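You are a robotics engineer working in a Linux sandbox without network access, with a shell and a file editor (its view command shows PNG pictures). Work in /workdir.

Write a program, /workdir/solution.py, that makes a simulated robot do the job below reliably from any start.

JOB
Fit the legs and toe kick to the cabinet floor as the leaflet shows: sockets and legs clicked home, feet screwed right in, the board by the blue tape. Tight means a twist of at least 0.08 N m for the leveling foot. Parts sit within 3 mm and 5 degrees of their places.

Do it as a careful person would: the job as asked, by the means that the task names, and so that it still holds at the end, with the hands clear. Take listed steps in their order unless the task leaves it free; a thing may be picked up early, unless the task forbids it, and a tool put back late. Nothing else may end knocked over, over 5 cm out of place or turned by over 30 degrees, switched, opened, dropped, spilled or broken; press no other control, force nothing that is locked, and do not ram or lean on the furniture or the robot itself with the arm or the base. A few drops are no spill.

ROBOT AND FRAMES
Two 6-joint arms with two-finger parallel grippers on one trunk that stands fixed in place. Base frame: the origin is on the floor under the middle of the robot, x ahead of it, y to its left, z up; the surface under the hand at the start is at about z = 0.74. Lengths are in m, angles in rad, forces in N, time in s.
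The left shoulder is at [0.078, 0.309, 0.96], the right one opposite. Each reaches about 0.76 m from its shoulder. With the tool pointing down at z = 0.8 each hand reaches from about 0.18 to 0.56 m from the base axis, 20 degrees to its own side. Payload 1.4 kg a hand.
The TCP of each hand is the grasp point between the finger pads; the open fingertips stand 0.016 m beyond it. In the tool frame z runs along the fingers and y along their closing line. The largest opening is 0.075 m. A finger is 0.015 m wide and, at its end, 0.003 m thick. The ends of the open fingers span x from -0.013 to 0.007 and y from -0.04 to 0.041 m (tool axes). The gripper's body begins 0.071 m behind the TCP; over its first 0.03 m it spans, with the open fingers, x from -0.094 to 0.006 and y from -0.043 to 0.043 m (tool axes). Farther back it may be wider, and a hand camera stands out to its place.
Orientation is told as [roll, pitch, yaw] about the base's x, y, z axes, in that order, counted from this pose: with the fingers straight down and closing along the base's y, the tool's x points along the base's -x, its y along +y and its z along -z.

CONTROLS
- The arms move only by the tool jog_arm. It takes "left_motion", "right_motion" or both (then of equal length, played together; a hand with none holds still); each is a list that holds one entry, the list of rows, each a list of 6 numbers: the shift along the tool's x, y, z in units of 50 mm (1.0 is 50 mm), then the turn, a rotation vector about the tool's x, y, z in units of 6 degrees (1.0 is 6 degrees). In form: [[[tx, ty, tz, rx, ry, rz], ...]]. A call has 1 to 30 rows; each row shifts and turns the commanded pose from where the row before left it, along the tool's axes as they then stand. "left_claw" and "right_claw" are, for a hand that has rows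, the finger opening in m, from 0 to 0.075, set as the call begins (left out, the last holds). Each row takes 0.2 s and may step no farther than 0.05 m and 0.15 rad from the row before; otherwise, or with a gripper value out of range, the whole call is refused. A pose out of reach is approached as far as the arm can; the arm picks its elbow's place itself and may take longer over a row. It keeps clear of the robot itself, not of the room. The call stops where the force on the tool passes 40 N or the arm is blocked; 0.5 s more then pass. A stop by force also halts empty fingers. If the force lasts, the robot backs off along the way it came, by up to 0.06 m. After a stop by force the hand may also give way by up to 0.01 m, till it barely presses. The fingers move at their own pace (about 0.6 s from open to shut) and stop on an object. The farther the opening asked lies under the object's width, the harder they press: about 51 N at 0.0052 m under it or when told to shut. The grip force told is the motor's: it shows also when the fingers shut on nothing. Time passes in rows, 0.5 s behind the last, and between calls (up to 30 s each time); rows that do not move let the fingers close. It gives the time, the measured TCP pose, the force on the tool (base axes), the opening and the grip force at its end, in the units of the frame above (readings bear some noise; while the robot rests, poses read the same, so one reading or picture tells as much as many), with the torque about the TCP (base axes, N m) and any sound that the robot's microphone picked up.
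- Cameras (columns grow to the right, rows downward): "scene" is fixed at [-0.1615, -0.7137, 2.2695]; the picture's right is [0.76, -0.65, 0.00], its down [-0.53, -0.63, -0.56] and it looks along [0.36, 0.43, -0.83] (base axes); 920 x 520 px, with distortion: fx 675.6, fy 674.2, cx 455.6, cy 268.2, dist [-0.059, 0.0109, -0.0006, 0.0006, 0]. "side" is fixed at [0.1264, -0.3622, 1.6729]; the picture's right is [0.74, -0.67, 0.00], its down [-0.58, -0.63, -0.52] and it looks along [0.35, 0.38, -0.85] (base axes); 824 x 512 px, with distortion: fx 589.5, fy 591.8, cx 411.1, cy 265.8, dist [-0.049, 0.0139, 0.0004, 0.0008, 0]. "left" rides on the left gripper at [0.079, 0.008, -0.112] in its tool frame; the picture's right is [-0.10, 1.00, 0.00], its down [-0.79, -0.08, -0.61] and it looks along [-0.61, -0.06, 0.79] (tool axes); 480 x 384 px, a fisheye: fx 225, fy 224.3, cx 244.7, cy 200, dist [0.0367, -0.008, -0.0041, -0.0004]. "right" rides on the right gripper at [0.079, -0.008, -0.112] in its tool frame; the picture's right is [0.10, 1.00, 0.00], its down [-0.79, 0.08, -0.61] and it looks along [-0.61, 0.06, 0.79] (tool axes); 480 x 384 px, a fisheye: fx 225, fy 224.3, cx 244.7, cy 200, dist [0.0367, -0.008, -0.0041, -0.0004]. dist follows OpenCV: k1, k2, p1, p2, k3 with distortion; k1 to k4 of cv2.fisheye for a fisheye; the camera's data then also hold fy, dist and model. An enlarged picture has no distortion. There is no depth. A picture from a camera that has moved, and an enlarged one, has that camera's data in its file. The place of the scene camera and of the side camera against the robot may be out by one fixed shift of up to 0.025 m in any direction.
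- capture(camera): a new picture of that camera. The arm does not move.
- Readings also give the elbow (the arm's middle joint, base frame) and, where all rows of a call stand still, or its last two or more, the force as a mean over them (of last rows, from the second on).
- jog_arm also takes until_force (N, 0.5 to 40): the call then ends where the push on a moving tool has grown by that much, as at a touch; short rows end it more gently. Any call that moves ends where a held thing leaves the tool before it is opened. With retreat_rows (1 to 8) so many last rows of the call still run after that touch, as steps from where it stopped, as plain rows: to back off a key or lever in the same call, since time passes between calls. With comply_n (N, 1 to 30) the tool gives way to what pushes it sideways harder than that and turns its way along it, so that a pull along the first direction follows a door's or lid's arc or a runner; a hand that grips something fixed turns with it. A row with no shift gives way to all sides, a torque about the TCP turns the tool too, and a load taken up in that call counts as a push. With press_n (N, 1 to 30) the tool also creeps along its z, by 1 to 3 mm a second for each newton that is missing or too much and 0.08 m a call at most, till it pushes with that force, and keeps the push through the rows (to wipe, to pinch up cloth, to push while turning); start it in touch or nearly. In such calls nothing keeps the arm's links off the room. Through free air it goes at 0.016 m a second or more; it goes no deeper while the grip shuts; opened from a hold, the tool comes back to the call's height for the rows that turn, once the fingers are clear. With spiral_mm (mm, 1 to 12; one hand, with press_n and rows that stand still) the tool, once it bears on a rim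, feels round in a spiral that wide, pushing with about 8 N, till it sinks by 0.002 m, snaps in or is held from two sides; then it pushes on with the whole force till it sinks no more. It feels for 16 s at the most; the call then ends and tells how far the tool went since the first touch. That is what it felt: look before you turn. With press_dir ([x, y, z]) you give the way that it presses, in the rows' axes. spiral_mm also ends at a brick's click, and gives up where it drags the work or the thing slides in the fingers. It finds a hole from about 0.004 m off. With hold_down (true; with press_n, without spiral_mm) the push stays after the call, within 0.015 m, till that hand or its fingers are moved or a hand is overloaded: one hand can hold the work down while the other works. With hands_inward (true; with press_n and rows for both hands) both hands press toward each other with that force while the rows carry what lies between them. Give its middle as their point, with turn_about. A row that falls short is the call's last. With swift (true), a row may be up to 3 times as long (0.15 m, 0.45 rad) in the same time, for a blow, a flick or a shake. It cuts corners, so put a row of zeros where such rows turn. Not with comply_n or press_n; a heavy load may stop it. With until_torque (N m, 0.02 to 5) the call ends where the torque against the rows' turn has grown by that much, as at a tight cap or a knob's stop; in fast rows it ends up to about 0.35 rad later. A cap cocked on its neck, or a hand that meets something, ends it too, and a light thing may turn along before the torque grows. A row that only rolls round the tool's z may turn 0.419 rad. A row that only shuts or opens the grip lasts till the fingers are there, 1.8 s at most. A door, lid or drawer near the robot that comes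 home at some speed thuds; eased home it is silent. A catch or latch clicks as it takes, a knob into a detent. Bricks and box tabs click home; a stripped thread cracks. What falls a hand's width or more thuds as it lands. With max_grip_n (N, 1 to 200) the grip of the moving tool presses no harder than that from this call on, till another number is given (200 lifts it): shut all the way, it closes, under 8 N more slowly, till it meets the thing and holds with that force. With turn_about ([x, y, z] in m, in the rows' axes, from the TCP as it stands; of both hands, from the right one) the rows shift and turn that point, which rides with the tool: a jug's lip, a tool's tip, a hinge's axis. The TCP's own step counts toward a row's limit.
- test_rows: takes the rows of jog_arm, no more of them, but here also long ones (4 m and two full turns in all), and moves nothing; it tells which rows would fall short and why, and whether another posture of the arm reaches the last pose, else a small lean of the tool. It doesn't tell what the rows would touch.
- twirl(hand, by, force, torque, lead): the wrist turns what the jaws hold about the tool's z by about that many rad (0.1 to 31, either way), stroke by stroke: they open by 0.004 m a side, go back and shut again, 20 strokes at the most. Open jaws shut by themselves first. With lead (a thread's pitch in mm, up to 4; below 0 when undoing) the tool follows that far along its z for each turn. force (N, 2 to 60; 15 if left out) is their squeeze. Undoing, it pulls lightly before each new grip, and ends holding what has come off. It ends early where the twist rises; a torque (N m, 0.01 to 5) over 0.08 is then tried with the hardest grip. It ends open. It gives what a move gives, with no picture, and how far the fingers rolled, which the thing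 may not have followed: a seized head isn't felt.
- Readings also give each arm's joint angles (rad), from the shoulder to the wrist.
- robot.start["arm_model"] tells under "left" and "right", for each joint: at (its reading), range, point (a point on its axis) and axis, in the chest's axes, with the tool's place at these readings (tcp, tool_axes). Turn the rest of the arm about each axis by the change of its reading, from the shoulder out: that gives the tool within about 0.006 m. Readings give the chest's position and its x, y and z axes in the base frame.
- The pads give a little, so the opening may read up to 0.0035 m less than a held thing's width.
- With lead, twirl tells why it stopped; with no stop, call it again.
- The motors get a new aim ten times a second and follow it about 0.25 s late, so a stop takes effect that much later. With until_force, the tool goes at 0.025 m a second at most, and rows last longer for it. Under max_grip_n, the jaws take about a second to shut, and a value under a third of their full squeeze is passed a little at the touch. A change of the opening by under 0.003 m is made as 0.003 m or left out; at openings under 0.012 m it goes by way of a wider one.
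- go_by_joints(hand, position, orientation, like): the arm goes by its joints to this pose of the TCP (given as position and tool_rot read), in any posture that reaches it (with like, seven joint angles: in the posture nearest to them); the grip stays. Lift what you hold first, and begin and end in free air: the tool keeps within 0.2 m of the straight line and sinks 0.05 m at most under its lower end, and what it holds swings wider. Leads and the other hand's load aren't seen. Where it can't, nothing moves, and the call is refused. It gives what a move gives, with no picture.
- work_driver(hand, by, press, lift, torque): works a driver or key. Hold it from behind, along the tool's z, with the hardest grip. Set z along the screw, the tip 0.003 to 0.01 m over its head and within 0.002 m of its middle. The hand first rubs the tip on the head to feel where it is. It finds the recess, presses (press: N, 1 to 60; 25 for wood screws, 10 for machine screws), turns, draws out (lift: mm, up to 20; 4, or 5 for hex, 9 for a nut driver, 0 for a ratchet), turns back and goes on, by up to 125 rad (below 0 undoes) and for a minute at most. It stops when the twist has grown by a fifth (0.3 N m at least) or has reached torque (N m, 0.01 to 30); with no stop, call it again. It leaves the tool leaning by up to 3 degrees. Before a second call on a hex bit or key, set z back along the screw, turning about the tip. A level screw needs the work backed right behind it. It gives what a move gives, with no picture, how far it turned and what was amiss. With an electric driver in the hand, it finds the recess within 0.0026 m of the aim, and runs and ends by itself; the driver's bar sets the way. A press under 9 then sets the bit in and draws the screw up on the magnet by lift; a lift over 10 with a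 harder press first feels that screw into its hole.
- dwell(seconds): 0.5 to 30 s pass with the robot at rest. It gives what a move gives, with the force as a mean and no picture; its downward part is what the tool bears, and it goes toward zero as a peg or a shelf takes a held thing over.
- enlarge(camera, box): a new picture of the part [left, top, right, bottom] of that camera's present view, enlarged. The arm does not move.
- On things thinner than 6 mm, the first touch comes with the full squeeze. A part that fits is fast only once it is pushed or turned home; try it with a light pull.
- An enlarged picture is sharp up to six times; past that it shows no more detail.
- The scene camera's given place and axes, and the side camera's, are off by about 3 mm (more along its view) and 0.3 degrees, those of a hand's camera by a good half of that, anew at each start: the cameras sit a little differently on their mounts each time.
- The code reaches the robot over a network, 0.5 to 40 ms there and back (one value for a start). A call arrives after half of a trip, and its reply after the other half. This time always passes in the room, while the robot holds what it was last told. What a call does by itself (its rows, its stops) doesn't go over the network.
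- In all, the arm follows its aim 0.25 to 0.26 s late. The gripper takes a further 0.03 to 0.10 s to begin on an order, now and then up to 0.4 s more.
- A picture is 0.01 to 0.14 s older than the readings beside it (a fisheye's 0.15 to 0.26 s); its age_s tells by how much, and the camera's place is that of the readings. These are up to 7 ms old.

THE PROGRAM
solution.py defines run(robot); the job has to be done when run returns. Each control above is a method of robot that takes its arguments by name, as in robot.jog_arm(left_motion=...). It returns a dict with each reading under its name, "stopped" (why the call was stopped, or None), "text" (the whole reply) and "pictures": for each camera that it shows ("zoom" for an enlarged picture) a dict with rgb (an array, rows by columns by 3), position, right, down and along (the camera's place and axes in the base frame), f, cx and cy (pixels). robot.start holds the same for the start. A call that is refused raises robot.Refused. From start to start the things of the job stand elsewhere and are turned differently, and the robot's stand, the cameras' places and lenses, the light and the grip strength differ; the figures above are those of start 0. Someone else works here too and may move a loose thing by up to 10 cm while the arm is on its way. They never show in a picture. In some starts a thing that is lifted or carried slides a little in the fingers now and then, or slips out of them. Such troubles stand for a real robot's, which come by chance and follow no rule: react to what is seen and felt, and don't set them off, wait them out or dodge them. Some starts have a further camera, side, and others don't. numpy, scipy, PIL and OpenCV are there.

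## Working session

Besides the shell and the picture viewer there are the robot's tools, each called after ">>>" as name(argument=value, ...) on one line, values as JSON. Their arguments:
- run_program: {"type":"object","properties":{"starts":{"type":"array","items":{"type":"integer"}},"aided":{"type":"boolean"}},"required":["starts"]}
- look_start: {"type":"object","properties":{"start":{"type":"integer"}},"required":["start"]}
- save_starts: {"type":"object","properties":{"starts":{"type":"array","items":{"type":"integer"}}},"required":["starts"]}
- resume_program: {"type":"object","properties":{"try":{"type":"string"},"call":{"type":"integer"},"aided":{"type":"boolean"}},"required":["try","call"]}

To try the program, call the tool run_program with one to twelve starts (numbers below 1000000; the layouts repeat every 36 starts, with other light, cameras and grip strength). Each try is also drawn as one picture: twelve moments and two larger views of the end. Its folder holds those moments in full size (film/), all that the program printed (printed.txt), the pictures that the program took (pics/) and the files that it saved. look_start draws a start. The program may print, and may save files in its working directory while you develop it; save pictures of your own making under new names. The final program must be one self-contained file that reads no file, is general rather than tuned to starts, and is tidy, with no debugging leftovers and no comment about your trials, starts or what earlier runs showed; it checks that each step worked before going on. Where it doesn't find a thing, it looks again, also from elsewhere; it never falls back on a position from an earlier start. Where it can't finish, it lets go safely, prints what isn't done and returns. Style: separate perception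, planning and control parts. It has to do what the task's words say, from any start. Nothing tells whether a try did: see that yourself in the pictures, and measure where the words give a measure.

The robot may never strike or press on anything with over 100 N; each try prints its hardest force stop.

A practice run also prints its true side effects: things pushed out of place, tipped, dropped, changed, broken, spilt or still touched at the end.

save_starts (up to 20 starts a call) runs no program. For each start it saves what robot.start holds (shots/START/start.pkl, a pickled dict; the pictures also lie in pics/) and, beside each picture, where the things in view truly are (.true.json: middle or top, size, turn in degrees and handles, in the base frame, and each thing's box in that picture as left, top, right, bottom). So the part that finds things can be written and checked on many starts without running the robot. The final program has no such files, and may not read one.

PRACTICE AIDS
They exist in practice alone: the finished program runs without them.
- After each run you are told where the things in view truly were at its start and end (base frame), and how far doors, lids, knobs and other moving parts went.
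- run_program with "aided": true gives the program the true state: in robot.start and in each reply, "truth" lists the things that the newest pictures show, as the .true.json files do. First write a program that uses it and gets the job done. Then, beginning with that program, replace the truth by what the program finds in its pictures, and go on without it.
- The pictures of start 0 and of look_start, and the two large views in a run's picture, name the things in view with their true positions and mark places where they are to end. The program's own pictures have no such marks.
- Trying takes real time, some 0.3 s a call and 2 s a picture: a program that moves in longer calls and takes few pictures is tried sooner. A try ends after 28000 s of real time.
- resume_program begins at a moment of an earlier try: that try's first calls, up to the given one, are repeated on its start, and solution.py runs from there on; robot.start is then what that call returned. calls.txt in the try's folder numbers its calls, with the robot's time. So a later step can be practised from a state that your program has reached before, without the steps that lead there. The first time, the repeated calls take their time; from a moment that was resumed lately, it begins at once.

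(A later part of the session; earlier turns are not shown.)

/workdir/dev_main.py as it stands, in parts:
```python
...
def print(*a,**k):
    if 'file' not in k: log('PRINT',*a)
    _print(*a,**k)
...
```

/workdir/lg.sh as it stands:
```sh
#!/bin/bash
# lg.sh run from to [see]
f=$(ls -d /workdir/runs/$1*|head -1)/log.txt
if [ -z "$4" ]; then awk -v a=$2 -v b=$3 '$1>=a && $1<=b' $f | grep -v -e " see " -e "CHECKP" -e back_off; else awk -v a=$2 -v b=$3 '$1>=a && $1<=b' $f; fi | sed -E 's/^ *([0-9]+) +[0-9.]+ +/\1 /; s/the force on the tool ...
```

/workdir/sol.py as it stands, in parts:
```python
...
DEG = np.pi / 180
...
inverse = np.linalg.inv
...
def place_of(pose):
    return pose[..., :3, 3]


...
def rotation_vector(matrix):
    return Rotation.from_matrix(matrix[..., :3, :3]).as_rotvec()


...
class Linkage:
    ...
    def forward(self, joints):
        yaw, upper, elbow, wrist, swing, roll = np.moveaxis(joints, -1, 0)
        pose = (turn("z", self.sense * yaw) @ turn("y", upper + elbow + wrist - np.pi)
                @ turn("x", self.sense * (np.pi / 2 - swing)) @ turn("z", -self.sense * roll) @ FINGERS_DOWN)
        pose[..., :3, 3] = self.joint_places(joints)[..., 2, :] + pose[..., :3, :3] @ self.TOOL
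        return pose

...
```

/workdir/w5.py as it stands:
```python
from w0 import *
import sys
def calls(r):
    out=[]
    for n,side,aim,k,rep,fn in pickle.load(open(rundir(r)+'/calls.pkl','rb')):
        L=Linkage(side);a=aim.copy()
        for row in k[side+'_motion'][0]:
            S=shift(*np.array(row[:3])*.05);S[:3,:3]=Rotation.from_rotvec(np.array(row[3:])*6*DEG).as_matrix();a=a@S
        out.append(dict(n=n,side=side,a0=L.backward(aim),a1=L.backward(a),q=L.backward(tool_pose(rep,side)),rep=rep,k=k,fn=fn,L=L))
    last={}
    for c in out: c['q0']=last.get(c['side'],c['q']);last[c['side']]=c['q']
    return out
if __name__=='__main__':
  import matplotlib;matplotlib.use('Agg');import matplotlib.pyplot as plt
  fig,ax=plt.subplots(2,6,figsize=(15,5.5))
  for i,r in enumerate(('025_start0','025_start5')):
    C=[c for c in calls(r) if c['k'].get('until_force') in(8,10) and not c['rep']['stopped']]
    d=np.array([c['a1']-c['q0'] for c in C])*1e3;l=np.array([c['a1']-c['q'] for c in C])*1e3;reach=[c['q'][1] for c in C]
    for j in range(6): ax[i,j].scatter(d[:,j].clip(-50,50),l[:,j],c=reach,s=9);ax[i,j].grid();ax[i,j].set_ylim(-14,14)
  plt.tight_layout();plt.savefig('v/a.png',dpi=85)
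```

```bash
cd /workdir && ./lg.sh 027_start0 700 950 | grep -v "grip >" | sed -E 's/socket\(/s(/; s/leg\(/l(/; s/foot\(/f(/; s/clip\(/c(/' | cut -c1-150 | awk 'NR<48 || NR%2==0' | head -100
```

```text
700 post_watcher > [-127.7 40.1 261.8]
702 clip_turn > 1.7 @1040 T:c(-0 13 21 t3 y1) f(2 5 82 t3 y102)
704 centre > h 2.2 off[3.0 3.5] T:c(-0 13 21 t3 y1) s(0 1 10 t3 y38) f(2 5 82 t3 y102) l(1 3 46 t3 y-46)
709 press > F[5. 1. 12.] z 849.0
711 clip_turn > 1.7 @1040 T:c(-0 13 21 t3 y1) f(0 5 82 t3 y102)
714 clip_turn > 1.5 @1044 T:c(-1 13 21 t3 y1) f(-1 5 82 t3 y99)
717 clip_turn > 1.5 @1047 T:c(-1 13 21 t3 y1) f(-1 5 82 t3 y95)
720 clip_turn > 1.5 @1051 T:c(-1 13 21 t3 y1) f(-2 5 82 t3 y92)
723 clip_turn > 1.0 @1054 T:c(-1 13 21 t3 y0) f(-2 5 82 t3 y89)
726 clip_turn > 1.6 @1058 T:c(-1 13 21 t3 y0) f(-2 5 82 t3 y85)
729 clip_turn > 1.1 @1061 T:c(-1 13 21 t3 y0) f(-2 5 82 t3 y81)
732 clip_turn > 1.2 @1065 T:c(-1 13 21 t3 y0) f(-2 5 81 t3 y78)
735 clip_turn > None @1068 T:c(-1 13 21 t3 y0) f(-2 5 81 t4 y74)
738 clip_turn > None @1108 T:c(3 14 21 t4 y-16) f(-1 7 82 t4 y35)
743 stroke > 1145
745 clip_turn > -52.5 @1145 T:c(9 10 22 t5 y-53) f(0 8 82 t5 y-2)
750 centre > h 3.7 off[1.9 6.6] T:c(9 10 22 t5 y-53) s(-1 2 11 t5 y-16) f(0 8 82 t5 y-2) l(0 5 47 t5 y-100)
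754 press > F[-2. -2. 12.] z 849.3
756 clip_turn > None @1145 T:c(9 10 22 t5 y-53) f(-1 8 82 t5 y-2)
759 clip_turn > None @1185 T:c(8 6 24 t9 y-85) f(-8 13 83 t9 y-34)
762 clip_turn > None @1225 T:c(7 -0 26 t11 y-126) f(-4 17 84 t11 y-74)
767 stroke > 1250
769 clip_turn > None @1250 T:c(6 -6 26 t5 y-151) f(2 8 85 t5 y-100)
777 centre > h 6.1 off[2.9 6.6] T:c(6 -6 26 t5 y-151) s(0 2 14 t5 y-113) f(2 8 85 t5 y-100) l(1 5 50 t5 y163)
781 press > F[1. -1. 12.] z 856.1
783 clip_turn > None @1250 T:c(5 -5 25 t6 y-150) f(-3 10 84 t6 y-99)
786 clip_turn > None @1290 T:c(-3 -6 26 t10 y173) f(-5 15 83 t10 y-137)
789 clip_turn > None @1330 T:c(-8 -1 26 t11 y132) f(2 18 84 t11 y-178)
794 stroke > 1355
796 clip_turn > None @1355 T:c(-9 0 26 t7 y106) f(6 9 85 t7 y157)
804 centre > h 5.9 off[7.4 7.7] T:c(-9 0 26 t7 y106) s(1 3 14 t7 y143) f(6 9 85 t7 y157) l(3 6 50 t7 y60)
808 press > F[1. -2. 13.] z 853.4
810 clip_turn > None @1355 T:c(-9 1 25 t7 y106) f(5 11 84 t7 y157)
813 clip_turn > None @1395 T:c(-10 9 23 t9 y69) f(2 15 83 t9 y121)
816 clip_turn > None @1435 T:c(-3 15 23 t11 y28) f(7 17 84 t11 y80)
821 stroke > 1460
823 clip_turn > None @1460 T:c(3 16 24 t9 y3) f(9 12 84 t9 y54)
834 centre > h 4.9 off[10.5 10.9] T:c(3 16 24 t9 y3) s(1 3 14 t9 y40) f(9 12 84 t9 y54) l(6 8 50 t9 y-43)
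838 press > F[-1. -3. 13.] z 857.9
840 clip_turn > None @1460 T:c(1 15 23 t9 y3) f(5 14 84 t9 y54)
843 clip_turn > None @1500 T:c(4 16 23 t12 y-28) f(-5 19 84 t12 y22)
846 clip_turn > None @1540 T:c(11 12 25 t16 y-69)
851 stroke > 1565
853 clip_turn > None @1565 T:c(15 5 27 t11 y-95) f(11 13 87 t11 y-44)
865 centre > h 7.9 off[12.6 12.5] T:c(15 5 27 t11 y-95) s(2 4 17 t11 y-58) f(11 13 87 t11 y-44) l(7 9 53 t11 y-142)
869 press > F[-2. -3. 12.] z 860.3
871 clip_turn > None @1565 T:c(14 5 25 t10 y-95) f(9 14 85 t10 y-44)
874 clip_turn > None @1605 T:c(8 1 27 t13 y-133) f(1 21 84 t13 y-80)
882 stroke > 1670
896 centre > h 5.3 off[14.2 14.1] T:c(1 -5 30 t13 y159) s(2 4 16 t13 y-164) f(12 16 86 t13 y-150) l(7 11 52 t13 y113)
901 clip_turn > None @1670 T:c(1 -6 27 t10 y160) f(11 13 85 t10 y-150)
905 ! | pop [[3.1, -0.5, 7.1]]
912 stroke > 1775
926 centre > h 8.2 off[16.9 15.1] T:c(-4 13 30 t14 y57) s(3 4 18 t14 y99) f(16 16 88 t14 y113) l(10 10 54 t14 y14)
933 clip_turn > None @1775 T:c(-6 12 26 t12 y58) f(11 15 85 t12 y114)
939 clip_turn > None @1855 T:c(-4 21 26 t22 y34)
946 clip_turn > None @1880 T:c(-8 19 27 t19 y29)
949 check_panel
```

```bash
cd /workdir && sed -i 's/| cut -c1-140/| sed -E "s\/socket\\(\/s(\/g; s\/leg\\(\/l(\/g; s\/foot\\(\/f(\/g; s\/clip\\(\/c(\/g; s\/cabinet floor\/panel\/; s\/height_of_load\/hgt\/" | cut -c1-150/' lg.sh && ./lg.sh 027_start25 365 465 | head -70
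```

```text
368 press > F[-11. -2. 27.] z 827.2
368 grip_anew
372 grip > w 30.3
380 press > F[-2. -1. 32.] z 828.4
380 grip_anew
384 grip > w 30.3
390 !force on the tool passed its limit at 41 | None 
390 press > F[-6. -1. 17.] z 843.1
390 grip_anew
391 !force on the tool passed its limit at 44 | None 
394 grip > w 30.3
408 press > F[9. 5. -8.] z 838.2
408 let_go left 0.0520
414 PRINT Setback: the leg did not go right home.
414 check_panel
419 find_missing
425 take left leg@[348.4 620.5 758.9]/90 c7.3 lean30 al60 final
432 close_in > [-0.7 -0.3 0.1][-0.1 -0.2 0.3]
433 grip > w 31.1
435 insert left left tape-side 1.2000
441 gauge > [-7.5 -20.2 41.6][-10.3 1.3 0.0] rl0.0 T:c(-3 13 22 t8 y0) l(-9 5 49 t12 y-74) s(-2 1 11 t8 y-13) l(11 -7 90 t14 y8)
442 !force 
444 gauge > [-9.4 -10.6 37.7][-5.5 2.0 0.0] rl0.0 T:c(-3 16 23 t8 y0) l(-8 7 50 t13 y-74) s(-2 3 12 t8 y-13) l(11 -6 89 t17 y1)
444 PRINT Setback: the leg has shifted in the hand.
445 check_panel
447 put_aside left
447 set_down left
454 ! 11 (left hand): the arm was blocked; the commanded pose is n | None 
456 !force 
456 let_go left 0.0520
459 ! 1 (left hand): the arm was blocked (forearm on something out | None 
460 ! 1 (left hand): the arm was blocked (forearm on something out | None 
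461 PRINT Setback: a leg is not where it was.
463 check_panel
```

```bash
cd /workdir && ./lg.sh 027_start0 425 580 | grep -v "grip >" | head -70
```

```text
426 take left leg@[605.3 488.2 758.1]/90 c7.4 lean38 al55 final
432 !force 
432 PRINT Setback: something is in the fingers' way to the leg.
434 check_panel
437 rake leg@[605.0 487.3 755.0]/92 left
443 !force 
445 find_missing
448 take left leg@[565.6 454.8 756.5]/90 c7.4 lean30 al60 final
454 close_in > [0.0 0.7 1.9][0.0 -0.2 -0.2]
457 insert left left plain 1.2000
463 gauge > [0.9 1.8 40.7][-0.5 -0.4 -0.0] rl0.4 T:s(1 -0 9 t0 y2) l(-1 -1 85 t1 y-63)
466 gauge > [0.3 1.6 31.8][-0.1 -0.2 -0.0] rl0.3 T:s(1 -0 9 t0 y2) l(-1 -1 76 t1 y-63)
469 gauge > [0.2 -0.2 30.6][0.4 -0.3 -0.0] rl0.2 T:s(1 -0 9 t0 y2) l(1 -1 75 t1 y-63)
471 hgt > 2.0 T:s(1 -0 9 t0 y2) l(1 -0 46 t0 y-63)
485 press > F[-1. -5. 24.] z 819.4
485 grip_anew
503 press > F[1. -2. 18.] z 823.0
503 grip_anew
504 ! 7 (left hand): the arm was blocked (forearm on something out | None 
517 ! 3 (left hand): the arm was blocked (forearm on something out | None 
517 press > F[3. 1. 11.] z 834.2
517 grip_anew
530 ! 2 (left hand): the arm was blocked (forearm on something out | None 
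530 press > F[1. -0. -2.] z 835.8
530 let_go left 0.0520
536 PRINT Setback: the leg did not go right home.
536 check_panel
542 find_missing
542 take left leg@[396.2 273.1 805.9]/3 c1.9 lean10 al10 final
548 close_in > [0.3 -0.8 -0.0][0.4 -0.9 0.4]
551 insert left left plain 1.2000
556 gauge > [2.6 0.2 44.9][-0.5 0.0 0.0] rl0.4 T:s(1 -1 9 t0 y1) l(-0 1 89 t0 y-8)
559 gauge > [-0.3 0.4 32.9][-0.4 -0.3 0.0] rl0.3 T:s(1 -1 9 t0 y1) l(-0 -1 77 t0 y-8)
562 gauge > [0.2 0.0 30.5][-0.6 -0.4 0.0] rl0.2 T:s(1 -1 9 t0 y1) l(-0 -1 74 t0 y-8)
563 !force 
564 hgt > 3.2 T:s(1 -1 9 t0 y1) l(1 -1 47 t0 y-8)
568 ! | snap [[4.9, -3.0, 18.8]]
568 press > F[5. -3. 18.] z 834.3
568 let_go left 0.0520
572 take right foot@[456.5 -245.9 757.7]/0 c1.2 lean28 al28 final
577 close_in > [0.3 -1.6 -0.4][0.2 0.6 0.3]
580 insert right right tape-side 1.2000
```

```bash
cd /workdir && ./lg.sh 027_start25 335 364 | head -20; cat > x1.py <<'E'
from w5 import *
import sys
C=calls(sys.argv[1])
for c in C:
    if int(sys.argv[2])<=c['n']<=int(sys.argv[3]):
        L=c['L'];P=lambda q:place_of(L.forward(q))*1e3;s=c['side'];r=c['rep']
        print(c['n'],c['fn'][:6],len(c['k'][s+'_motion'][0]),'Q',P(c['q']).round(1),'lag',(P(c['a1'])-P(c['q'])).round(1),(rotation_vector(L.forward(c['a1'])@inverse(L.forward(c['q'])))/DEG).round(1),'F',np.round(r.get(s+'_mean force') or r[s+'_force']),'T',r[s+'_wrist_torque'],'w%.1f'%(r[s+'_width']*1e3),'S' if r['stopped'] else '')
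print(c['q'])
E
python x1.py 027_start0 468 492; python x1.py 027_start25 358 382
```

```text
335 close_in > [0.4 -0.7 0.0][0.3 0.9 0.3]
336 grip > w 31.1
338 insert left left tape-side 0.5000
344 gauge > [-3.9 -5.1 39.3][-0.4 0.9 -0.0] rl0.6 T:c(1 13 20 t0 y2) l(4 -2 82 t2 y-80) s(0 2 9 t0 y-12)
347 gauge > [-0.7 -0.8 31.4][0.1 0.2 0.0] rl0.5 T:c(1 13 20 t0 y2) l(0 1 74 t3 y-80) s(0 2 9 t0 y-12)
350 gauge > [0.4 0.4 30.4][-0.0 0.0 -0.0] rl0.6 T:c(1 13 20 t0 y2) l(-1 2 73 t3 y-80) s(0 2 9 t0 y-12)
353 gauge > [-0.3 0.3 29.7][-0.1 0.1 -0.0] rl0.6 T:c(1 13 20 t0 y2) l(-1 2 73 t3 y-80) s(0 2 9 t0 y-12)
354 !force 
355 hgt > 25.2 T:c(1 13 20 t0 y2) l(-1 2 68 t3 y-80) s(0 2 9 t0 y-12)
355 feel_for_hole
356 ! 3 (left hand): it sank and bears again, or is held from two | None 
356 feel_for_hole > z 839.2
357 hgt > 5.6 T:c(-1 13 21 t5 y2) l(-2 6 49 t8 y-80) s(-1 1 11 t5 y-11)
470 glide 16 Q [386.1 270.6 821.4] lag [ 1.4 -2.4 -3. ] [-0.8 -0.4  1. ] F [-1.  1.  3.] T [0.0, 0.04, 0.03] w30.9 
472 glide 4 Q [385.9 271.6 821.4] lag [ 0.4 -2.9 -5.4] [-1.3 -0.1  1.5] F [ 0. -1.  4.] T [-0.08, 0.05, 0.05] w30.9 
473 glide 4 Q [386.  271.6 820.9] lag [-0.8 -2.4 -7.2] [-2.1 -0.1  2. ] F [-2. -2.  7.] T [-0.24, 0.04, 0.0] w30.9 
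474 glide 4 Q [385.5 272.1 820.4] lag [-1.5 -2.4 -9. ] [-2.2  0.3  2.2] F [-2. -4.  8.] T [-0.3, 0.06, 0.04] w30.9 
475 glide 4 Q [385.3 271.7 819.9] lag [ -2.3  -1.8 -10.8] [-2.8  0.2  2.7] F [-2. -5. 10.] T [-0.36, 0.05, 0.04] w30.9 
476 glide 3 Q [384.8 271.6 819.4] lag [ -2.9  -1.6 -12.6] [-3.2  0.6  3. ] F [-1. -6. 10.] T [-0.37, 0.04, -0.03] w30.9 
477 glide 3 Q [385.  271.3 819. ] lag [ -4.   -1.5 -14.4] [-3.5  0.6  2.9] F [-2. -6. 11.] T [-0.4, 0.03, 0.02] w30.9 
478 glide 3 Q [384.8 271.4 818.8] lag [ -4.7  -1.7 -16.4] [-4.1  0.8  3.3] F [-1. -5. 12.] T [-0.34, 0.0, 0.02] w30.7 
479 glide 3 Q [385.1 272.8 818.7] lag [ -6.   -3.1 -18.5] [-4.9  0.9  3.9] F [-1. -5. 12.] T [-0.21, -0.03, -0.02] w30.7 
480 glide 3 Q [385.2 273.4 818.5] lag [ -7.1  -3.5 -20.5] [-5.3  1.2  4.2] F [ 0. -5. 12.] T [-0.23, -0.07, 0.0] w30.7 
481 glide 3 Q [385.3 273.5 818.2] lag [ -8.   -3.7 -22.3] [-5.7  1.2  4.4] F [-0. -4. 14.] T [-0.23, -0.08, 0.04] w30.4 
482 glide 3 Q [385.4 273.8 817.7] lag [ -9.1  -3.8 -24. ] [-6.   1.3  4.7] F [-0. -4. 14.] T [-0.17, -0.12, -0.01] w30.4 
483 glide 3 Q [385.3 273.9 817.6] lag [-10.   -3.7 -26.1] [-6.4  1.7  5. ] F [-1. -5. 17.] T [-1.04, -0.1, -0.33] w30.4 
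484 glide 3 Q [384.4 273.8 817.3] lag [-10.   -3.5 -27.9] [-6.4  2.4  5.1] F [-0. -4. 19.] T [-1.19, -0.1, -0.16] w30.4 
485 glide 3 Q [383.1 273.9 817.1] lag [ -9.7  -3.4 -29.9] [-6.7  3.1  4.7] F [-3. -4. 24.] T [-2.29, -0.13, -0.56] w30.7 
486 glide 9 Q [384.7 273.1 820.8] lag [ 0.2 -1.6 -3.3] [-0.7  1.1  1.3] F [ 0. -5.  7.] T [-0.92, 0.03, -0.02] w30.4 
487 glide 2 Q [385.  272.6 821.2] lag [ 1.5 -1.9 -0. ] [-0.2  0.1  0.9] F [ 0. -0.  4.] T [-0.52, 0.17, 0.16] w30.4 
488 grip_a 5 Q [384.7 272.5 821.7] lag [ 1.8 -1.8 -0.5] [-0.3 -0.   1. ] F [ 0. -1.  3.] T [-0.28, 0.09, 0.1] w36.3 
489 grip 5 Q [385.3 272.8 821.8] lag [ 1.2 -2.1 -0.6] [-0.4  0.2  0.9] F [ 1. -1.  3.] T [-0.43, 0.19, 0.23] w30.4 
490 glide 4 Q [385.2 272.7 821.7] lag [ 0.3 -1.4 -2.8] [-0.4  0.4  1.1] F [ 1. -1.  5.] T [-0.49, 0.13, 0.21] w30.4 
491 glide 4 Q [385.  272.9 821.7] lag [-0.6 -1.1 -5. ] [-0.6  0.6  1.4] F [ 1. -2.  8.] T [-0.74, 0.23, 0.18] w30.4 
492 glide 4 Q [385.2 272.7 822.1] lag [-1.9 -0.3 -7.7] [-1.3  0.9  1.7] F [-1. -4. 13.] T [-1.4, 0.17, 0.03] w30.4 
[ 0.3942  1.0116  0.6862  1.1541  1.1223 -0.7977]
358 glide 5 Q [421.1 372.8 859.2] lag [-3.8 -1.3 -5.5] [-0.3  1.4  0.1] F [-5. -1.  7.] T [-0.03, 0.21, 0.03] w31.1 
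359 glide 6 Q [420.9 373.1 858.9] lag [ -7.9  -2.6 -11.7] [-0.6  2.9  0.1] F [-2. -1.  4.] T [0.0, -0.11, 0.05] w31.1 
360 glide 5 Q [420.2 371.9 857.8] lag [-11.3  -2.3 -16.7] [-1.   4.5  0.3] F [-4. -1. 10.] T [-0.03, 0.12, -0.05] w31.1 
361 glide 5 Q [420.5 373.2 857.2] lag [-15.6  -4.5 -22.2] [-1.3  5.9  0.2] F [-6. -2. 14.] T [0.0, 0.19, 0.03] w31.1 
362 glide 6 Q [420.7 372.3 856.4] lag [-20.3  -4.7 -28.1] [-1.8  7.3  0.2] F [-8. -2. 15.] T [0.0, 0.14, 0.03] w31.1 
363 glide 6 Q [419.7 373.3 855.3] lag [-24.5  -6.8 -34.4] [-2.2  9.1  0.2] F [-6. -2. 14.] T [0.08, -0.09, 0.04] w31.1 
364 glide 6 Q [419.9 373.1 854.5] lag [-29.1  -7.6 -40.1] [-2.6 10.8  0.3] F [-9. -2. 19.] T [0.03, 0.02, 0.03] w31.1 
365 glide 6 Q [419.8 373.2 853.3] lag [-34.3  -9.  -46.5] [-2.9 12.2  0.2] F [-10.  -2.  20.] T [0.03, 0.07, 0.04] w31.1 
366 glide 6 Q [418.  374.  849.8] lag [-38.  -11.  -50.6] [-3.3 13.9  0.4] F [-6. -2. 21.] T [-0.06, 0.07, 0.04] w31.1 
367 glide 5 Q [418.6 373.1 849.2] lag [-42.5 -11.  -55.6] [-3.7 15.1  0.3] F [-10.  -1.  23.] T [0.05, 0.03, -0.04] w31.1 
368 glide 5 Q [419.2 373.6 848.3] lag [-47.4 -12.4 -60.5] [-4.1 17.   0.2] F [-11.  -2.  28.] T [-0.04, 0.1, 0.02] w31.1 
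369 glide 20 Q [425.3 374.  858.8] lag [-4.6 -0.1 -9.4] [0.1 2.4 0.6] F [-8. -2. 10.] T [-0.09, 0.09, 0.01] w31.1 
370 glide 4 Q [426.5 373.5 860.2] lag [ 0.3  0.8 -0.3] [0.2 0.  0.3] F [-6. -2.  3.] T [0.0, -0.08, 0.01] w31.1 
371 grip_a 5 Q [425.9 374.3 857.5] lag [ 0.9 -0.   2.4] [ 0.3 -0.9  0.2] F [-1. -0. -1.] T [-0.05, -0.03, -0.02] w37.0 
372 grip 5 Q [425.5 375.  857.9] lag [ 1.3 -0.7  2. ] [ 0.3 -0.8  0.1] F [ 1. -1.  0.] T [0.0, -0.06, 0.01] w30.3 
373 glide 5 Q [424.7 374.9 857. ] lag [-1.8 -1.5 -3.2] [0.  0.6 0.3] F [ 1. -0.  2.] T [-0.01, -0.04, 0.02] w30.3 
374 glide 5 Q [424.6 373.9 856.8] lag [-5.6 -1.4 -9.1] [-0.4  1.8  0.3] F [ 1. -0.  1.] T [-0.01, -0.05, 0.01] w30.3 
375 glide 5 Q [423.6 374.2 856. ] lag [ -8.4  -2.6 -14.3] [-0.8  3.4  0.1] F [ 0. -0.  6.] T [-0.09, 0.14, 0.0] w30.3 
376 glide 5 Q [423.6 374.1 855.6] lag [-12.2  -3.4 -19.9] [-0.8  4.8  0.1] F [ 0. -1.  9.] T [-0.06, 0.25, 0.08] w30.3 
377 glide 5 Q [423.  373.5 854.8] lag [-15.4  -3.7 -25.1] [-1.3  6.1  0.1] F [-1. -1. 17.] T [-0.28, 1.86, 0.06] w30.3 
378 glide 5 Q [422.4 375.1 854.1] lag [-18.6  -6.2 -30.4] [-1.6  7.3 -0. ] F [-3. -2. 22.] T [-0.4, 2.63, 0.14] w30.3 
379 glide 5 Q [421.4 374.5 852.9] lag [-21.4  -6.5 -35.1] [-2.   8.5  0. ] F [-4. -2. 28.] T [-0.51, 3.5, 0.08] w30.3 
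380 glide 4 Q [420.2 374.2 850. ] lag [-21.6  -6.5 -34.5] [-2.1  8.7  0. ] F [-3. -1. 31.] T [-0.54, 4.02, 0.07] w30.3 
381 glide 11 Q [422.7 374.5 856.8] lag [-1.6 -0.3 -4.4] [0.4 0.7 0.4] F [-4. -2. 22.] T [-0.58, 3.79, 0.33] w30.3 
382 glide 2 Q [422.9 374.8 858.8] lag [ 0.7 -0.3  0.4] [ 0.6 -0.5  0.2] F [-1. -3.  4.] T [-0.11, 0.99, 0.31] w30.3 
[-0.1859 -0.1009  2.6518 -0.4117  1.5481  0.0438]
```

```bash
cd /workdir; ls; wc -l src/*.py; cat src/a_base.py
```

```text
__pycache__
dev_1.py
dev_2.py
dev_head.py
dev_main.py
dev_survey.py
dev_t.py
devcam.py
devexp.py
devkin.py
devlib.py
dv.sh
e1.py
ed.py
lg.sh
lib_truth.py
log.txt
m0.txt
m1.txt
mk.sh
mock.py
pics
runs
shots
show_truth.py
sol.py
solution.py
src
src_bak1
start0
t1.py
t2.py
t3.py
t4.py
t5.py
t6.py
t7.py
t8.py
t9.py
u1.py
u2.py
u3.py
u4.py
u5.py
u6.py
u7.py
u8.py
u9.py
v
w0.py
w1.py
w2.py
w3.py
w4.py
w5.py
w6.py
x1.py
x2.py
x3.py
x4.py
x5.py
x6.py
   411 src/a_base.py
   400 src/b_see.py
   381 src/c_plan.py
   146 src/d_act.py
   341 src/e_job.py
   338 src/f_fit.py
    95 src/g_job.py
  2112 total
"""Fit four sockets, two clips, four legs, four feet and the toe kick board to a cabinet floor.

The file has five parts: geometry and models, perception, planning, control, and the job itself.
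Lengths are in metres and angles in radians; a pose is a 4 x 4 matrix in the base frame.
"""
import itertools
from contextlib import contextmanager
from dataclasses import dataclass

import cv2
import numpy as np
from scipy.ndimage import gaussian_filter1d
from scipy.optimize import least_squares
from scipy.spatial.transform import Rotation

# ======================================================================================
# Geometry and models
# ======================================================================================

MM = 0.001
DEG = np.pi / 180
UP = np.array([0.0, 0.0, 1.0])
TABLE_Z = 0.74
PANEL_Z = 0.758


class Setback(Exception):
    """A step did not work out; it may be tried again."""


def unit(vectors):
    return vectors / (np.linalg.norm(vectors, axis=-1, keepdims=True) + 1e-12)


def wrap(angle):
    return (angle + np.pi) % (2 * np.pi) - np.pi


def shift(x=0.0, y=0.0, z=0.0):
    """Translation, or a stack of them."""
    offset = np.stack(np.broadcast_arrays(x, y, z), -1)
    poses = np.tile(np.eye(4), offset.shape[:-1] + (1, 1))
    poses[..., :3, 3] = offset
    return poses


def turn(axis, angle):
    """Rotation about the axis 'x', 'y' or 'z', or a stack of them."""
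    i, j = {"x": (1, 2), "y": (2, 0), "z": (0, 1)}[axis]
    poses = np.tile(np.eye(4), np.shape(angle) + (1, 1))
    poses[..., i, i] = poses[..., j, j] = np.cos(angle)
    poses[..., j, i] = np.sin(angle)
    poses[..., i, j] = -np.sin(angle)
    return poses


FINGERS_DOWN = turn("y", np.pi)
inverse = np.linalg.inv


def apply(pose, points):
    return points @ np.swapaxes(pose[..., :3, :3], -1, -2) + (pose[:3, 3] if pose.ndim == 2 else pose[..., None, :3, 3])


def place_of(pose):
    return pose[..., :3, 3]


def yaw_of(pose):
    return np.arctan2(pose[1, 0], pose[0, 0])


def rotation_vector(matrix):
    return Rotation.from_matrix(matrix[..., :3, :3]).as_rotvec()


def moved(pose, twist, pivot=None):
    """The pose turned by twist[3:] about the pivot (its own origin if none) and shifted by twist[:3]."""
    pivot = place_of(pose) if pivot is None else pivot
    motion = np.eye(4)
    motion[:3, :3] = Rotation.from_rotvec(twist[3:]).as_matrix()
    motion[:3, 3] = pivot + twist[:3] - motion[:3, :3] @ pivot
    return motion @ pose


def twist_between(start, end):
    """The twist for which moved(start, twist) is end."""
    return np.concatenate([place_of(end) - place_of(start), rotation_vector(end @ inverse(start))], -1)


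def between(start, end, length, angle):
    """Evenly spaced poses after the start and up to the end, no farther apart than the length and the angle."""
    twist = twist_between(start, end)
    count = 1 + int(max(np.linalg.norm(twist[:3]) / length, np.linalg.norm(twist[3:]) / angle))
    return [moved(start, twist * (k + 1) / count) for k in range(count)]


def turn_between(start, end):
    """The shortest rotation vector that takes one direction to another."""
    axis = np.cross(start, end)
    return unit(axis) * np.arctan2(np.linalg.norm(axis), start @ end)


def lean_of(pose, other=np.eye(4)):
    """The angle between the z axes of two poses."""
    return np.arccos(np.clip(pose[:3, 2] @ other[:3, 2], -1, 1))


def level(pose, height):
    """The upright pose with the same place and heading, at the given height."""
    return shift(pose[0, 3], pose[1, 3], height) @ turn("z", yaw_of(pose))


class Solid:
    """A box, or the upright cylinder that fits into it; given in millimetres."""

    def __init__(self, x, y, z, round_=False):
        low, high = np.array([x, y, z], float).T * MM
        self.middle, self.half, self.round = (low + high) / 2, (high - low) / 2, round_

    def distance(self, points):
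        """Signed distance of points from the surface."""
        over = np.abs(points - self.middle)
        if self.round:
            over = [np.hypot(over[..., 0], over[..., 1]) - self.half[0], over[..., 2] - self.half[2]]
        else:
            over = [over[..., i] - self.half[i] for i in range(3)]
        return np.sqrt(sum(np.maximum(o, 0) ** 2 for o in over)) + np.minimum(np.maximum.reduce(over), 0)

    def entry(self, eye, rays, shrink):
        """Multiple of each ray at which it enters the solid; infinite where it misses."""
        eye, half = eye - self.middle, self.half - shrink
        rays = np.where(np.abs(rays) < 1e-9, 1e-9, rays)
        near, far = (-np.sign(rays) * half - eye) / rays, (np.sign(rays) * half - eye) / rays
        if self.round:
            square, along = (rays[:, :2] ** 2).sum(1), rays[:, :2] @ eye[:2]
            root = along ** 2 - square * (eye[:2] @ eye[:2] - half[0] ** 2)
            reach = np.sign(root) * np.sqrt(np.abs(root))
            near[:, 0], far[:, 0] = (-along - reach) / square, (-along + reach) / square
        near, far = near.max(1), far.min(1)
        return np.where((near < far) & (far > 0), near, np.inf)

    def corners(self):
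        if self.round:
            ring = circle(self.half[0] / MM, 0, 24)[:, :3]
            return np.vstack([ring - self.half * UP, ring + self.half * UP]) + self.middle
        return self.middle + self.half * np.array(list(itertools.product((-1, 1), repeat=3)))

    def edges(self, spacing):
        """Points along the sharp edges, each with its tangent."""
        if self.round:
            radius = self.half[0] / MM
            return np.vstack([circle(radius, (self.middle[2] + side * self.half[2]) / MM, int(6.3 * radius / spacing))
                              for side in (-1, 1)])
        return np.vstack([line(a / MM, b / MM, spacing) for a, b in itertools.combinations(self.corners(), 2)
                          if np.count_nonzero(a - b) == 1 and np.linalg.norm(a - b) > 8 * MM])


def cylinder(radius, bottom, top):
    return Solid((-radius, radius), (-radius, radius), (bottom, top), round_=True)


def circle(radius, height, count, middle=(0, 0)):
    """Rows of point and tangent, anticlockwise round a level circle given in millimetres."""
    angle = (np.arange(count) + 0.5) * 2 * np.pi / count
    cos, sin = np.cos(angle), np.sin(angle)
    points = np.c_[middle[0] + radius * cos, middle[1] + radius * sin, np.full(count, height)]
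    return np.c_[points * MM, -sin, cos, np.zeros(count)]


def line(start, end, spacing):
    """Rows of point and tangent along a straight edge given in millimetres."""
    start, span = np.array(start, float), np.subtract(end, start)
    count = max(2, int(np.linalg.norm(span) / spacing))
    points = start + (np.arange(count)[:, None] + 0.5) / count * span
    return np.c_[points * MM, np.tile(unit(span), (count, 1))]


def rectangle(x, y, spacing):
    corners = [(x[0], y[0], 0), (x[1], y[0], 0), (x[1], y[1], 0), (x[0], y[1], 0)]
    return np.vstack([line(corners[i - 1], corners[i], spacing) for i in range(4)])


def reverse(edges):
    return edges * [1, 1, 1, -1, -1, -1]


class Shape:
    """A kind of thing: its solids, the edges that a camera sees on it and how it may come to rest.

    tint weighs the logarithms of red, green and blue so that the thing stands out from what is
    round it. A flat shape is seen by its marks alone, which have the thing on their left.
    """

    def __init__(self, name, solids, tint=(0, 0, 0), marks=(), spacing=3.0, flat=False, tilts=(0,)):
        self.name, self.solids, self.flat = name, solids, flat
        self.tint, self.tilts, self.spacing = np.array(tint, np.float32), np.array(tilts) * DEG, spacing
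        self.edges = np.vstack(list(marks) + ([] if flat else [solid.edges(spacing) for solid in solids]))
        self.corners = np.vstack([solid.corners() for solid in solids])
        self.middle = (self.corners.min(0) + self.corners.max(0)) / 2
        self.radius = np.linalg.norm(self.corners - self.middle, axis=1).max()
        self.round = all(solid.round for solid in solids)
        if solids[0].round:
            self.middle = self.middle * UP

    def distance(self, points):
        return np.minimum.reduce([solid.distance(points) for solid in self.solids])

    def entry(self, eye, rays, shrink=0.0):
        return np.minimum.reduce([solid.entry(eye, rays, shrink) for solid in self.solids])

    def resting(self, spot, support, tilt=0.0, yaw=0.0):
        """The pose in which it rests on a level support, with its middle over the spot."""
        pose = turn("z", yaw) @ turn("y", tilt)
        return shift(*(spot[:2] - apply(pose, self.middle)[:2]), support - apply(pose, self.corners)[:, 2].min()) @ pose


# Holes in the panel's frame: x along its length, y toward the blue tape, z up from its top face.
HOLES = {"left tape-side": (-155, 78), "right tape-side": (155, 78), "left plain": (-155, -78), "right plain": (155, -78)}
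CLIP_HOLES = [name for name, (_, y) in HOLES.items() if y > 0]
DARK = (-0.4, -0.4, -0.4)

PANEL = Shape("cabinet floor", [Solid((-205, 205), (-135, 135), (-18, 0))], (0.6, 0, 1.4), flat=True, marks=[
    rectangle((-205, 205), (-135, 135), 5), reverse(rectangle((-100, 100), (75, 97), 5)),
    *[reverse(circle(7.2, 0, 14, hole)) for hole in HOLES.values()]])
SOCKET = Shape("socket", [cylinder(21, 18, 42.8), cylinder(27, 13.8, 18), cylinder(7, 0.7, 13.8)], DARK,
               [circle(16.4, 42.4, 30)], tilts=(0, 32, 103, 180))
LEG = Shape("leg", [cylinder(16, 0.8, 79.2)], DARK, [circle(11.3, 79.2, 24)], tilts=(0, 90))  # its upper end is the open one
LEG_FLIPPED = shift(0, 0, 80 * MM) @ turn("x", np.pi)
FOOT = Shape("foot", [cylinder(25.3, 25, 37.8), cylinder(10.9, 0.8, 25)], (-3, -1.5, 3), [circle(15.7, 38, 30)],
             tilts=(0, 60, 180))
CLIP = Shape("clip", [cylinder(25.5, 0, 18)] + [Solid((-12, 12), y, (0, top)) for y, top in [
    ((27.2, 48.5), 4), ((27.2, 31.2), 24), ((44.5, 48.5), 24), ((27.2, 28), 30.2), ((47.7, 48.5), 30.2)]],
    (4, -4, 0), [circle(21.5, 18, 40)], tilts=(0, 180))
CLIP_RING, CLIP_CHANNEL = Shape("ring", CLIP.solids[:1], CLIP.tint), Shape("channel", CLIP.solids[1:], CLIP.tint)
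BOARD = Shape("board", [Solid((-205, 205), (-6, 6), (0, 88))], (1, -2.6, 0), spacing=6)
LEAFLET = Shape("leaflet", [Solid((-215, 215), (-25, 305), (-110, 6))], (0.6, 0, 1.4), [rectangle((-210, 210), (0, 297), 6)], 6, flat=True)
LEAFLET_LEAN = shift(0, 0, 18 * MM) @ turn("x", 61 * DEG)
RACK = Shape("rack", [Solid((-19, 19), (-175, 175), (0, 15))], spacing=99)
ROBOT_BEAM = Shape("robot", [Solid((-100, 155), (-420, 420), (770, 865)), Solid((-100, 40), (-60, 60), (770, 1600))], spacing=999)

# Height of each part's origin over the panel when it is home, and how deep it goes into what takes it.
HOME_HEIGHT = {SOCKET: -13 * MM, CLIP: 5 * MM, LEG: 5 * MM, FOOT: 61 * MM, BOARD: 9 * MM}
DEPTH = {SOCKET: 13 * MM, CLIP: 25 * MM, LEG: 25 * MM, FOOT: 24 * MM, BOARD: 27 * MM}
PLACES = {SOCKET: list(HOLES), CLIP: CLIP_HOLES, LEG: list(HOLES), FOOT: list(HOLES), BOARD: [None]}  # in the leaflet's order
RECEIVER = {CLIP: SOCKET, LEG: SOCKET, FOOT: LEG}
TIPS = {BOARD: np.array([(-0.155, 0, 0), (0.155, 0, 0)])}  # the points that go in first, where that is not the origin
RACK_SPAN = 536 * MM  # between the two strips in which sockets and feet are laid out
CHANNEL = 37.8 * MM  # from the middle of a clip's ring to the middle of its channel
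CLIP_LEAD = 2 * DEG  # a clip is set this far anticlockwise of its home, since tightening the foot takes it along
THREAD_LENGTH, THREAD_PITCH, FOOT_WIDTH = 9 * MM, 3 * MM, 50.5 * MM


@dataclass(eq=False)
class Thing:
    shape: Shape
    pose: np.ndarray
    ends_known: bool = True  # false for a leg that may lie the other way round

    @property
    def middle(self):
        return apply(self.pose, self.shape.middle)


class World:
    """What the robot believes to be where."""

    def __init__(self):
        self.panel = None
        self.loose = []
        self.fitted = {}  # (shape, hole) -> Thing; the board has no hole
        self.last_seen = None  # where a part that has gone astray was last seen
        self.turned = dict.fromkeys(HOLES, 0.0)  # how far each foot has been turned
        self.tight = set()  # the holes whose feet are screwed in
        self.fixtures = [Thing(ROBOT_BEAM, np.eye(4))]
        self.ground = TABLE_Z + 0.09  # the hands stay over this height until the table has been looked over

    def things(self, without=()):
        every = self.fixtures + self.loose + list(self.fitted.values()) + ([self.panel] if self.panel else [])
        return [thing for thing in every if thing not in without]

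    @contextmanager
    def hands_over(self, height):
        """Keep the hands that far over the table, on which things may stand unknown."""
        ground, self.ground = self.ground, max(self.ground, TABLE_Z + height)
        try:
            yield
        finally:
            self.ground = ground

    def lose(self, thing):
        """Strike a thing off, to be looked for again."""
        self.loose = [other for other in self.loose if other is not thing]
        self.last_seen = thing.middle

    def at_hand(self, shape):
        return [thing for thing in self.loose if thing.shape is shape]

    def missing(self, shape):
        """How many parts of a shape are not accounted for."""
        return len(PLACES[shape]) - sum(thing.shape is shape for thing in self.things())

    def home(self, shape, hole):
        """The pose in which a part is to end."""
        x, y = np.array(HOLES[hole]) * MM if hole else (0.0, HOLES[CLIP_HOLES[0]][1] * MM + CHANNEL)
        return self.panel.pose @ shift(x, y, HOME_HEIGHT[shape])

    def move_panel(self, pose):
        for thing in self.fitted.values():
            thing.pose = pose @ inverse(self.panel.pose) @ thing.pose
        self.panel.pose = pose

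    def support(self, spot):
        """Height of the surface under a spot."""
        local = apply(inverse(level(self.panel.pose, PANEL_Z)), np.r_[spot[:2], PANEL_Z])
        return PANEL_Z if PANEL.distance(local) < 1e-6 else TABLE_Z


# The hand in its tool frame, in millimetres: a finger's outline as x, z and thickness, and the body.
FINGER = np.array([(-6, 16, 3), (7, 16, 3), (7, -10, 8), (-28, -10, 8), (-50, -35, 19), (7, -50, 26), (-70, -47, 26),
                   (-95, -55, 26), (-95, -72, 26), (7, -72, 26)]) * MM
HAND_BODY = Solid((-95, 9), (-50, 50), (-125, -66))
FINGER_BALLS = np.array([(-4.5, 14.5, 1.5), (5.5, 14.5, 1.5), (4.5, 5, 2.5), (-12, 5, 2.5), (3.5, -7, 3.5), (-21, -7, 3.5),
                         (1, -20, 6), (-14, -20, 6), (-29, -20, 6), (-3, -36, 10), (-21, -36, 10), (-38, -36, 10),
                         (-5, -55, 12), (-27, -55, 12), (-50, -55, 12), (-70, -58, 11), (-87, -62, 8)]) * MM
BODY_BALLS = np.array([(x, y, -78, 14) for x in (-6, -31, -56, -81) for y in (-31, 0, 31)] + [
    (-44, 0, -110, 34), (-44, 0, -140, 34), (-44, 0, -170, 42), (-84, 0, -101, 16), (10, 0, -126, 12), (35, 0, -126, 12),
    (60, 0, -126, 12), (88, 4, -123, 16), (88, -4, -123, 16)]) * MM
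HAND = Shape("hand", [HAND_BODY, Solid((-40, 9), (-18, 18), (-66, 16)), Solid((-85, 105), (-30, 30), (-170, -100))], spacing=99)
LINK = Shape("link", [Solid((-42, 42), (-42, 42), (-42, 42))], spacing=99)
WIDEST = 0.075


def hand_balls(opening):
    """Rows of x, y, z and radius that fill out the hand."""
    x, z, radius = FINGER_BALLS.T
    return np.vstack([np.c_[x, side * (opening / 2 + radius), z, radius] for side in (-1, 1)] + [BODY_BALLS])


class Linkage:
    """An arm's geometry, and how its true joints and camera differ from those that are read."""

    SHOULDER_Z, SHOULDER_OUT, UPPER, LOWER, BEND, WRIST = 0.96, 0.02, 0.264, 0.25224, 0.24017, 0.0741
    TOOL = np.array([0.0439, 0.0, 0.1663])
    LOW = np.array([-2.583, -1.536, BEND + 0.12, -1.536, 0.035, -2.059])
    HIGH = np.array([3.019, 2.059, 3.054, 1.536, 3.107, 2.059])
    # Expected size of the errors: joint zeros, sag of two joints, the base's place, the camera's mount.
    ERROR_SIZE = np.r_[np.array([1, 1, 1, 3.5, 3.5, 3.5, 0.6, 0.6]) * DEG, [3 * MM] * 3, [1.7 * MM] * 3, [0.17 * DEG] * 3]

    def __init__(self, side):
        self.sense = {"left": -1, "right": 1}[side]
        self.base = np.array([0.06, -0.3 * self.sense, self.SHOULDER_Z])
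        self.errors = np.zeros(len(self.ERROR_SIZE))

    def joint_places(self, joints):
        """Elbow, wrist, and the joint that carries the hand."""
        yaw, upper, elbow, wrist = np.moveaxis(joints, -1, 0)[:4]
        slope = np.stack([upper, upper + elbow - self.BEND, upper + elbow + wrist], -1)
        lengths = np.array([self.UPPER, self.LOWER, self.WRIST])
        out, up = self.SHOULDER_OUT + np.cumsum(lengths * np.sin(slope), -1), np.cumsum(lengths * np.cos(slope), -1)
        yaw = self.sense * yaw[..., None]
        return self.base + np.stack([out * np.cos(yaw), out * np.sin(yaw), up], -1)

    def forward(self, joints):
        yaw, upper, elbow, wrist, swing, roll = np.moveaxis(joints, -1, 0)
        pose = (turn("z", self.sense * yaw) @ turn("y", upper + elbow + wrist - np.pi)
                @ turn("x", self.sense * (np.pi / 2 - swing)) @ turn("z", -self.sense * roll) @ FINGERS_DOWN)
        pose[..., :3, 3] = self.joint_places(joints)[..., 2, :] + pose[..., :3, :3] @ self.TOOL
        return pose

    def backward(self, pose):
        """Joint angles for a tool pose; past its reach the elbow's angle goes below its range."""
        centre = place_of(pose) - pose[..., :3, :3] @ self.TOOL - self.base
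        yaw = np.arctan2(centre[..., 1], centre[..., 0])
        local = turn("z", -yaw) @ pose @ FINGERS_DOWN
        slope = np.arctan2(local[..., 0, 2], local[..., 2, 2]) + np.pi
        out = np.hypot(centre[..., 0], centre[..., 1]) - self.SHOULDER_OUT - self.WRIST * np.sin(slope)
        up = centre[..., 2] - self.WRIST * np.cos(slope)
        cosine = (out ** 2 + up ** 2 - self.UPPER ** 2 - self.LOWER ** 2) / (2 * self.UPPER * self.LOWER)
        bend = np.arccos(np.clip(cosine, -1, 1)) - np.maximum(cosine - 1, 0)
        upper = np.arctan2(out, up) - np.arctan2(self.LOWER * np.sin(bend), self.UPPER + self.LOWER * np.cos(bend))
        swing = np.pi / 2 + self.sense * np.arcsin(np.clip(local[..., 1, 2], -1, 1))
        roll = -self.sense * np.arctan2(local[..., 1, 0], local[..., 1, 1])
        return np.stack([self.sense * yaw, upper, bend + self.BEND, slope - upper - bend - self.BEND, swing, roll], -1)

    def jacobian(self, joints):
        """Columns of the tool's twist for a unit turn of each joint."""
        return twist_between(self.forward(joints), self.forward(joints + 1e-5 * np.eye(6))).T / 1e-5

    def joint_error(self, joints):
        error = np.zeros(joints.shape) + self.errors[:6]
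        forearm = np.sin(joints[..., 1] + joints[..., 2] - self.BEND)
        error[..., 1] += self.errors[6] * (np.sin(joints[..., 1]) + 0.6 * forearm)
        error[..., 2] += self.errors[7] * forearm
        return error

    def true_pose(self, joints):
        """Where the tool is when the joints read so."""
        return shift(*self.errors[8:11]) @ self.forward(joints + self.joint_error(joints))

    def read_joints(self, pose):
        """What the joints read when the tool is truly there."""
        joints = self.backward(shift(*-self.errors[8:11]) @ pose)
        return joints - self.joint_error(joints)

    def camera_pose(self, joints, mount):
        return self.true_pose(joints) @ moved(mount, self.errors[11:])

    def slack(self, joints):
        """How far the nearest joint is from the end of its range."""
        return np.minimum(joints - self.LOW, self.HIGH - joints).min(-1)
```

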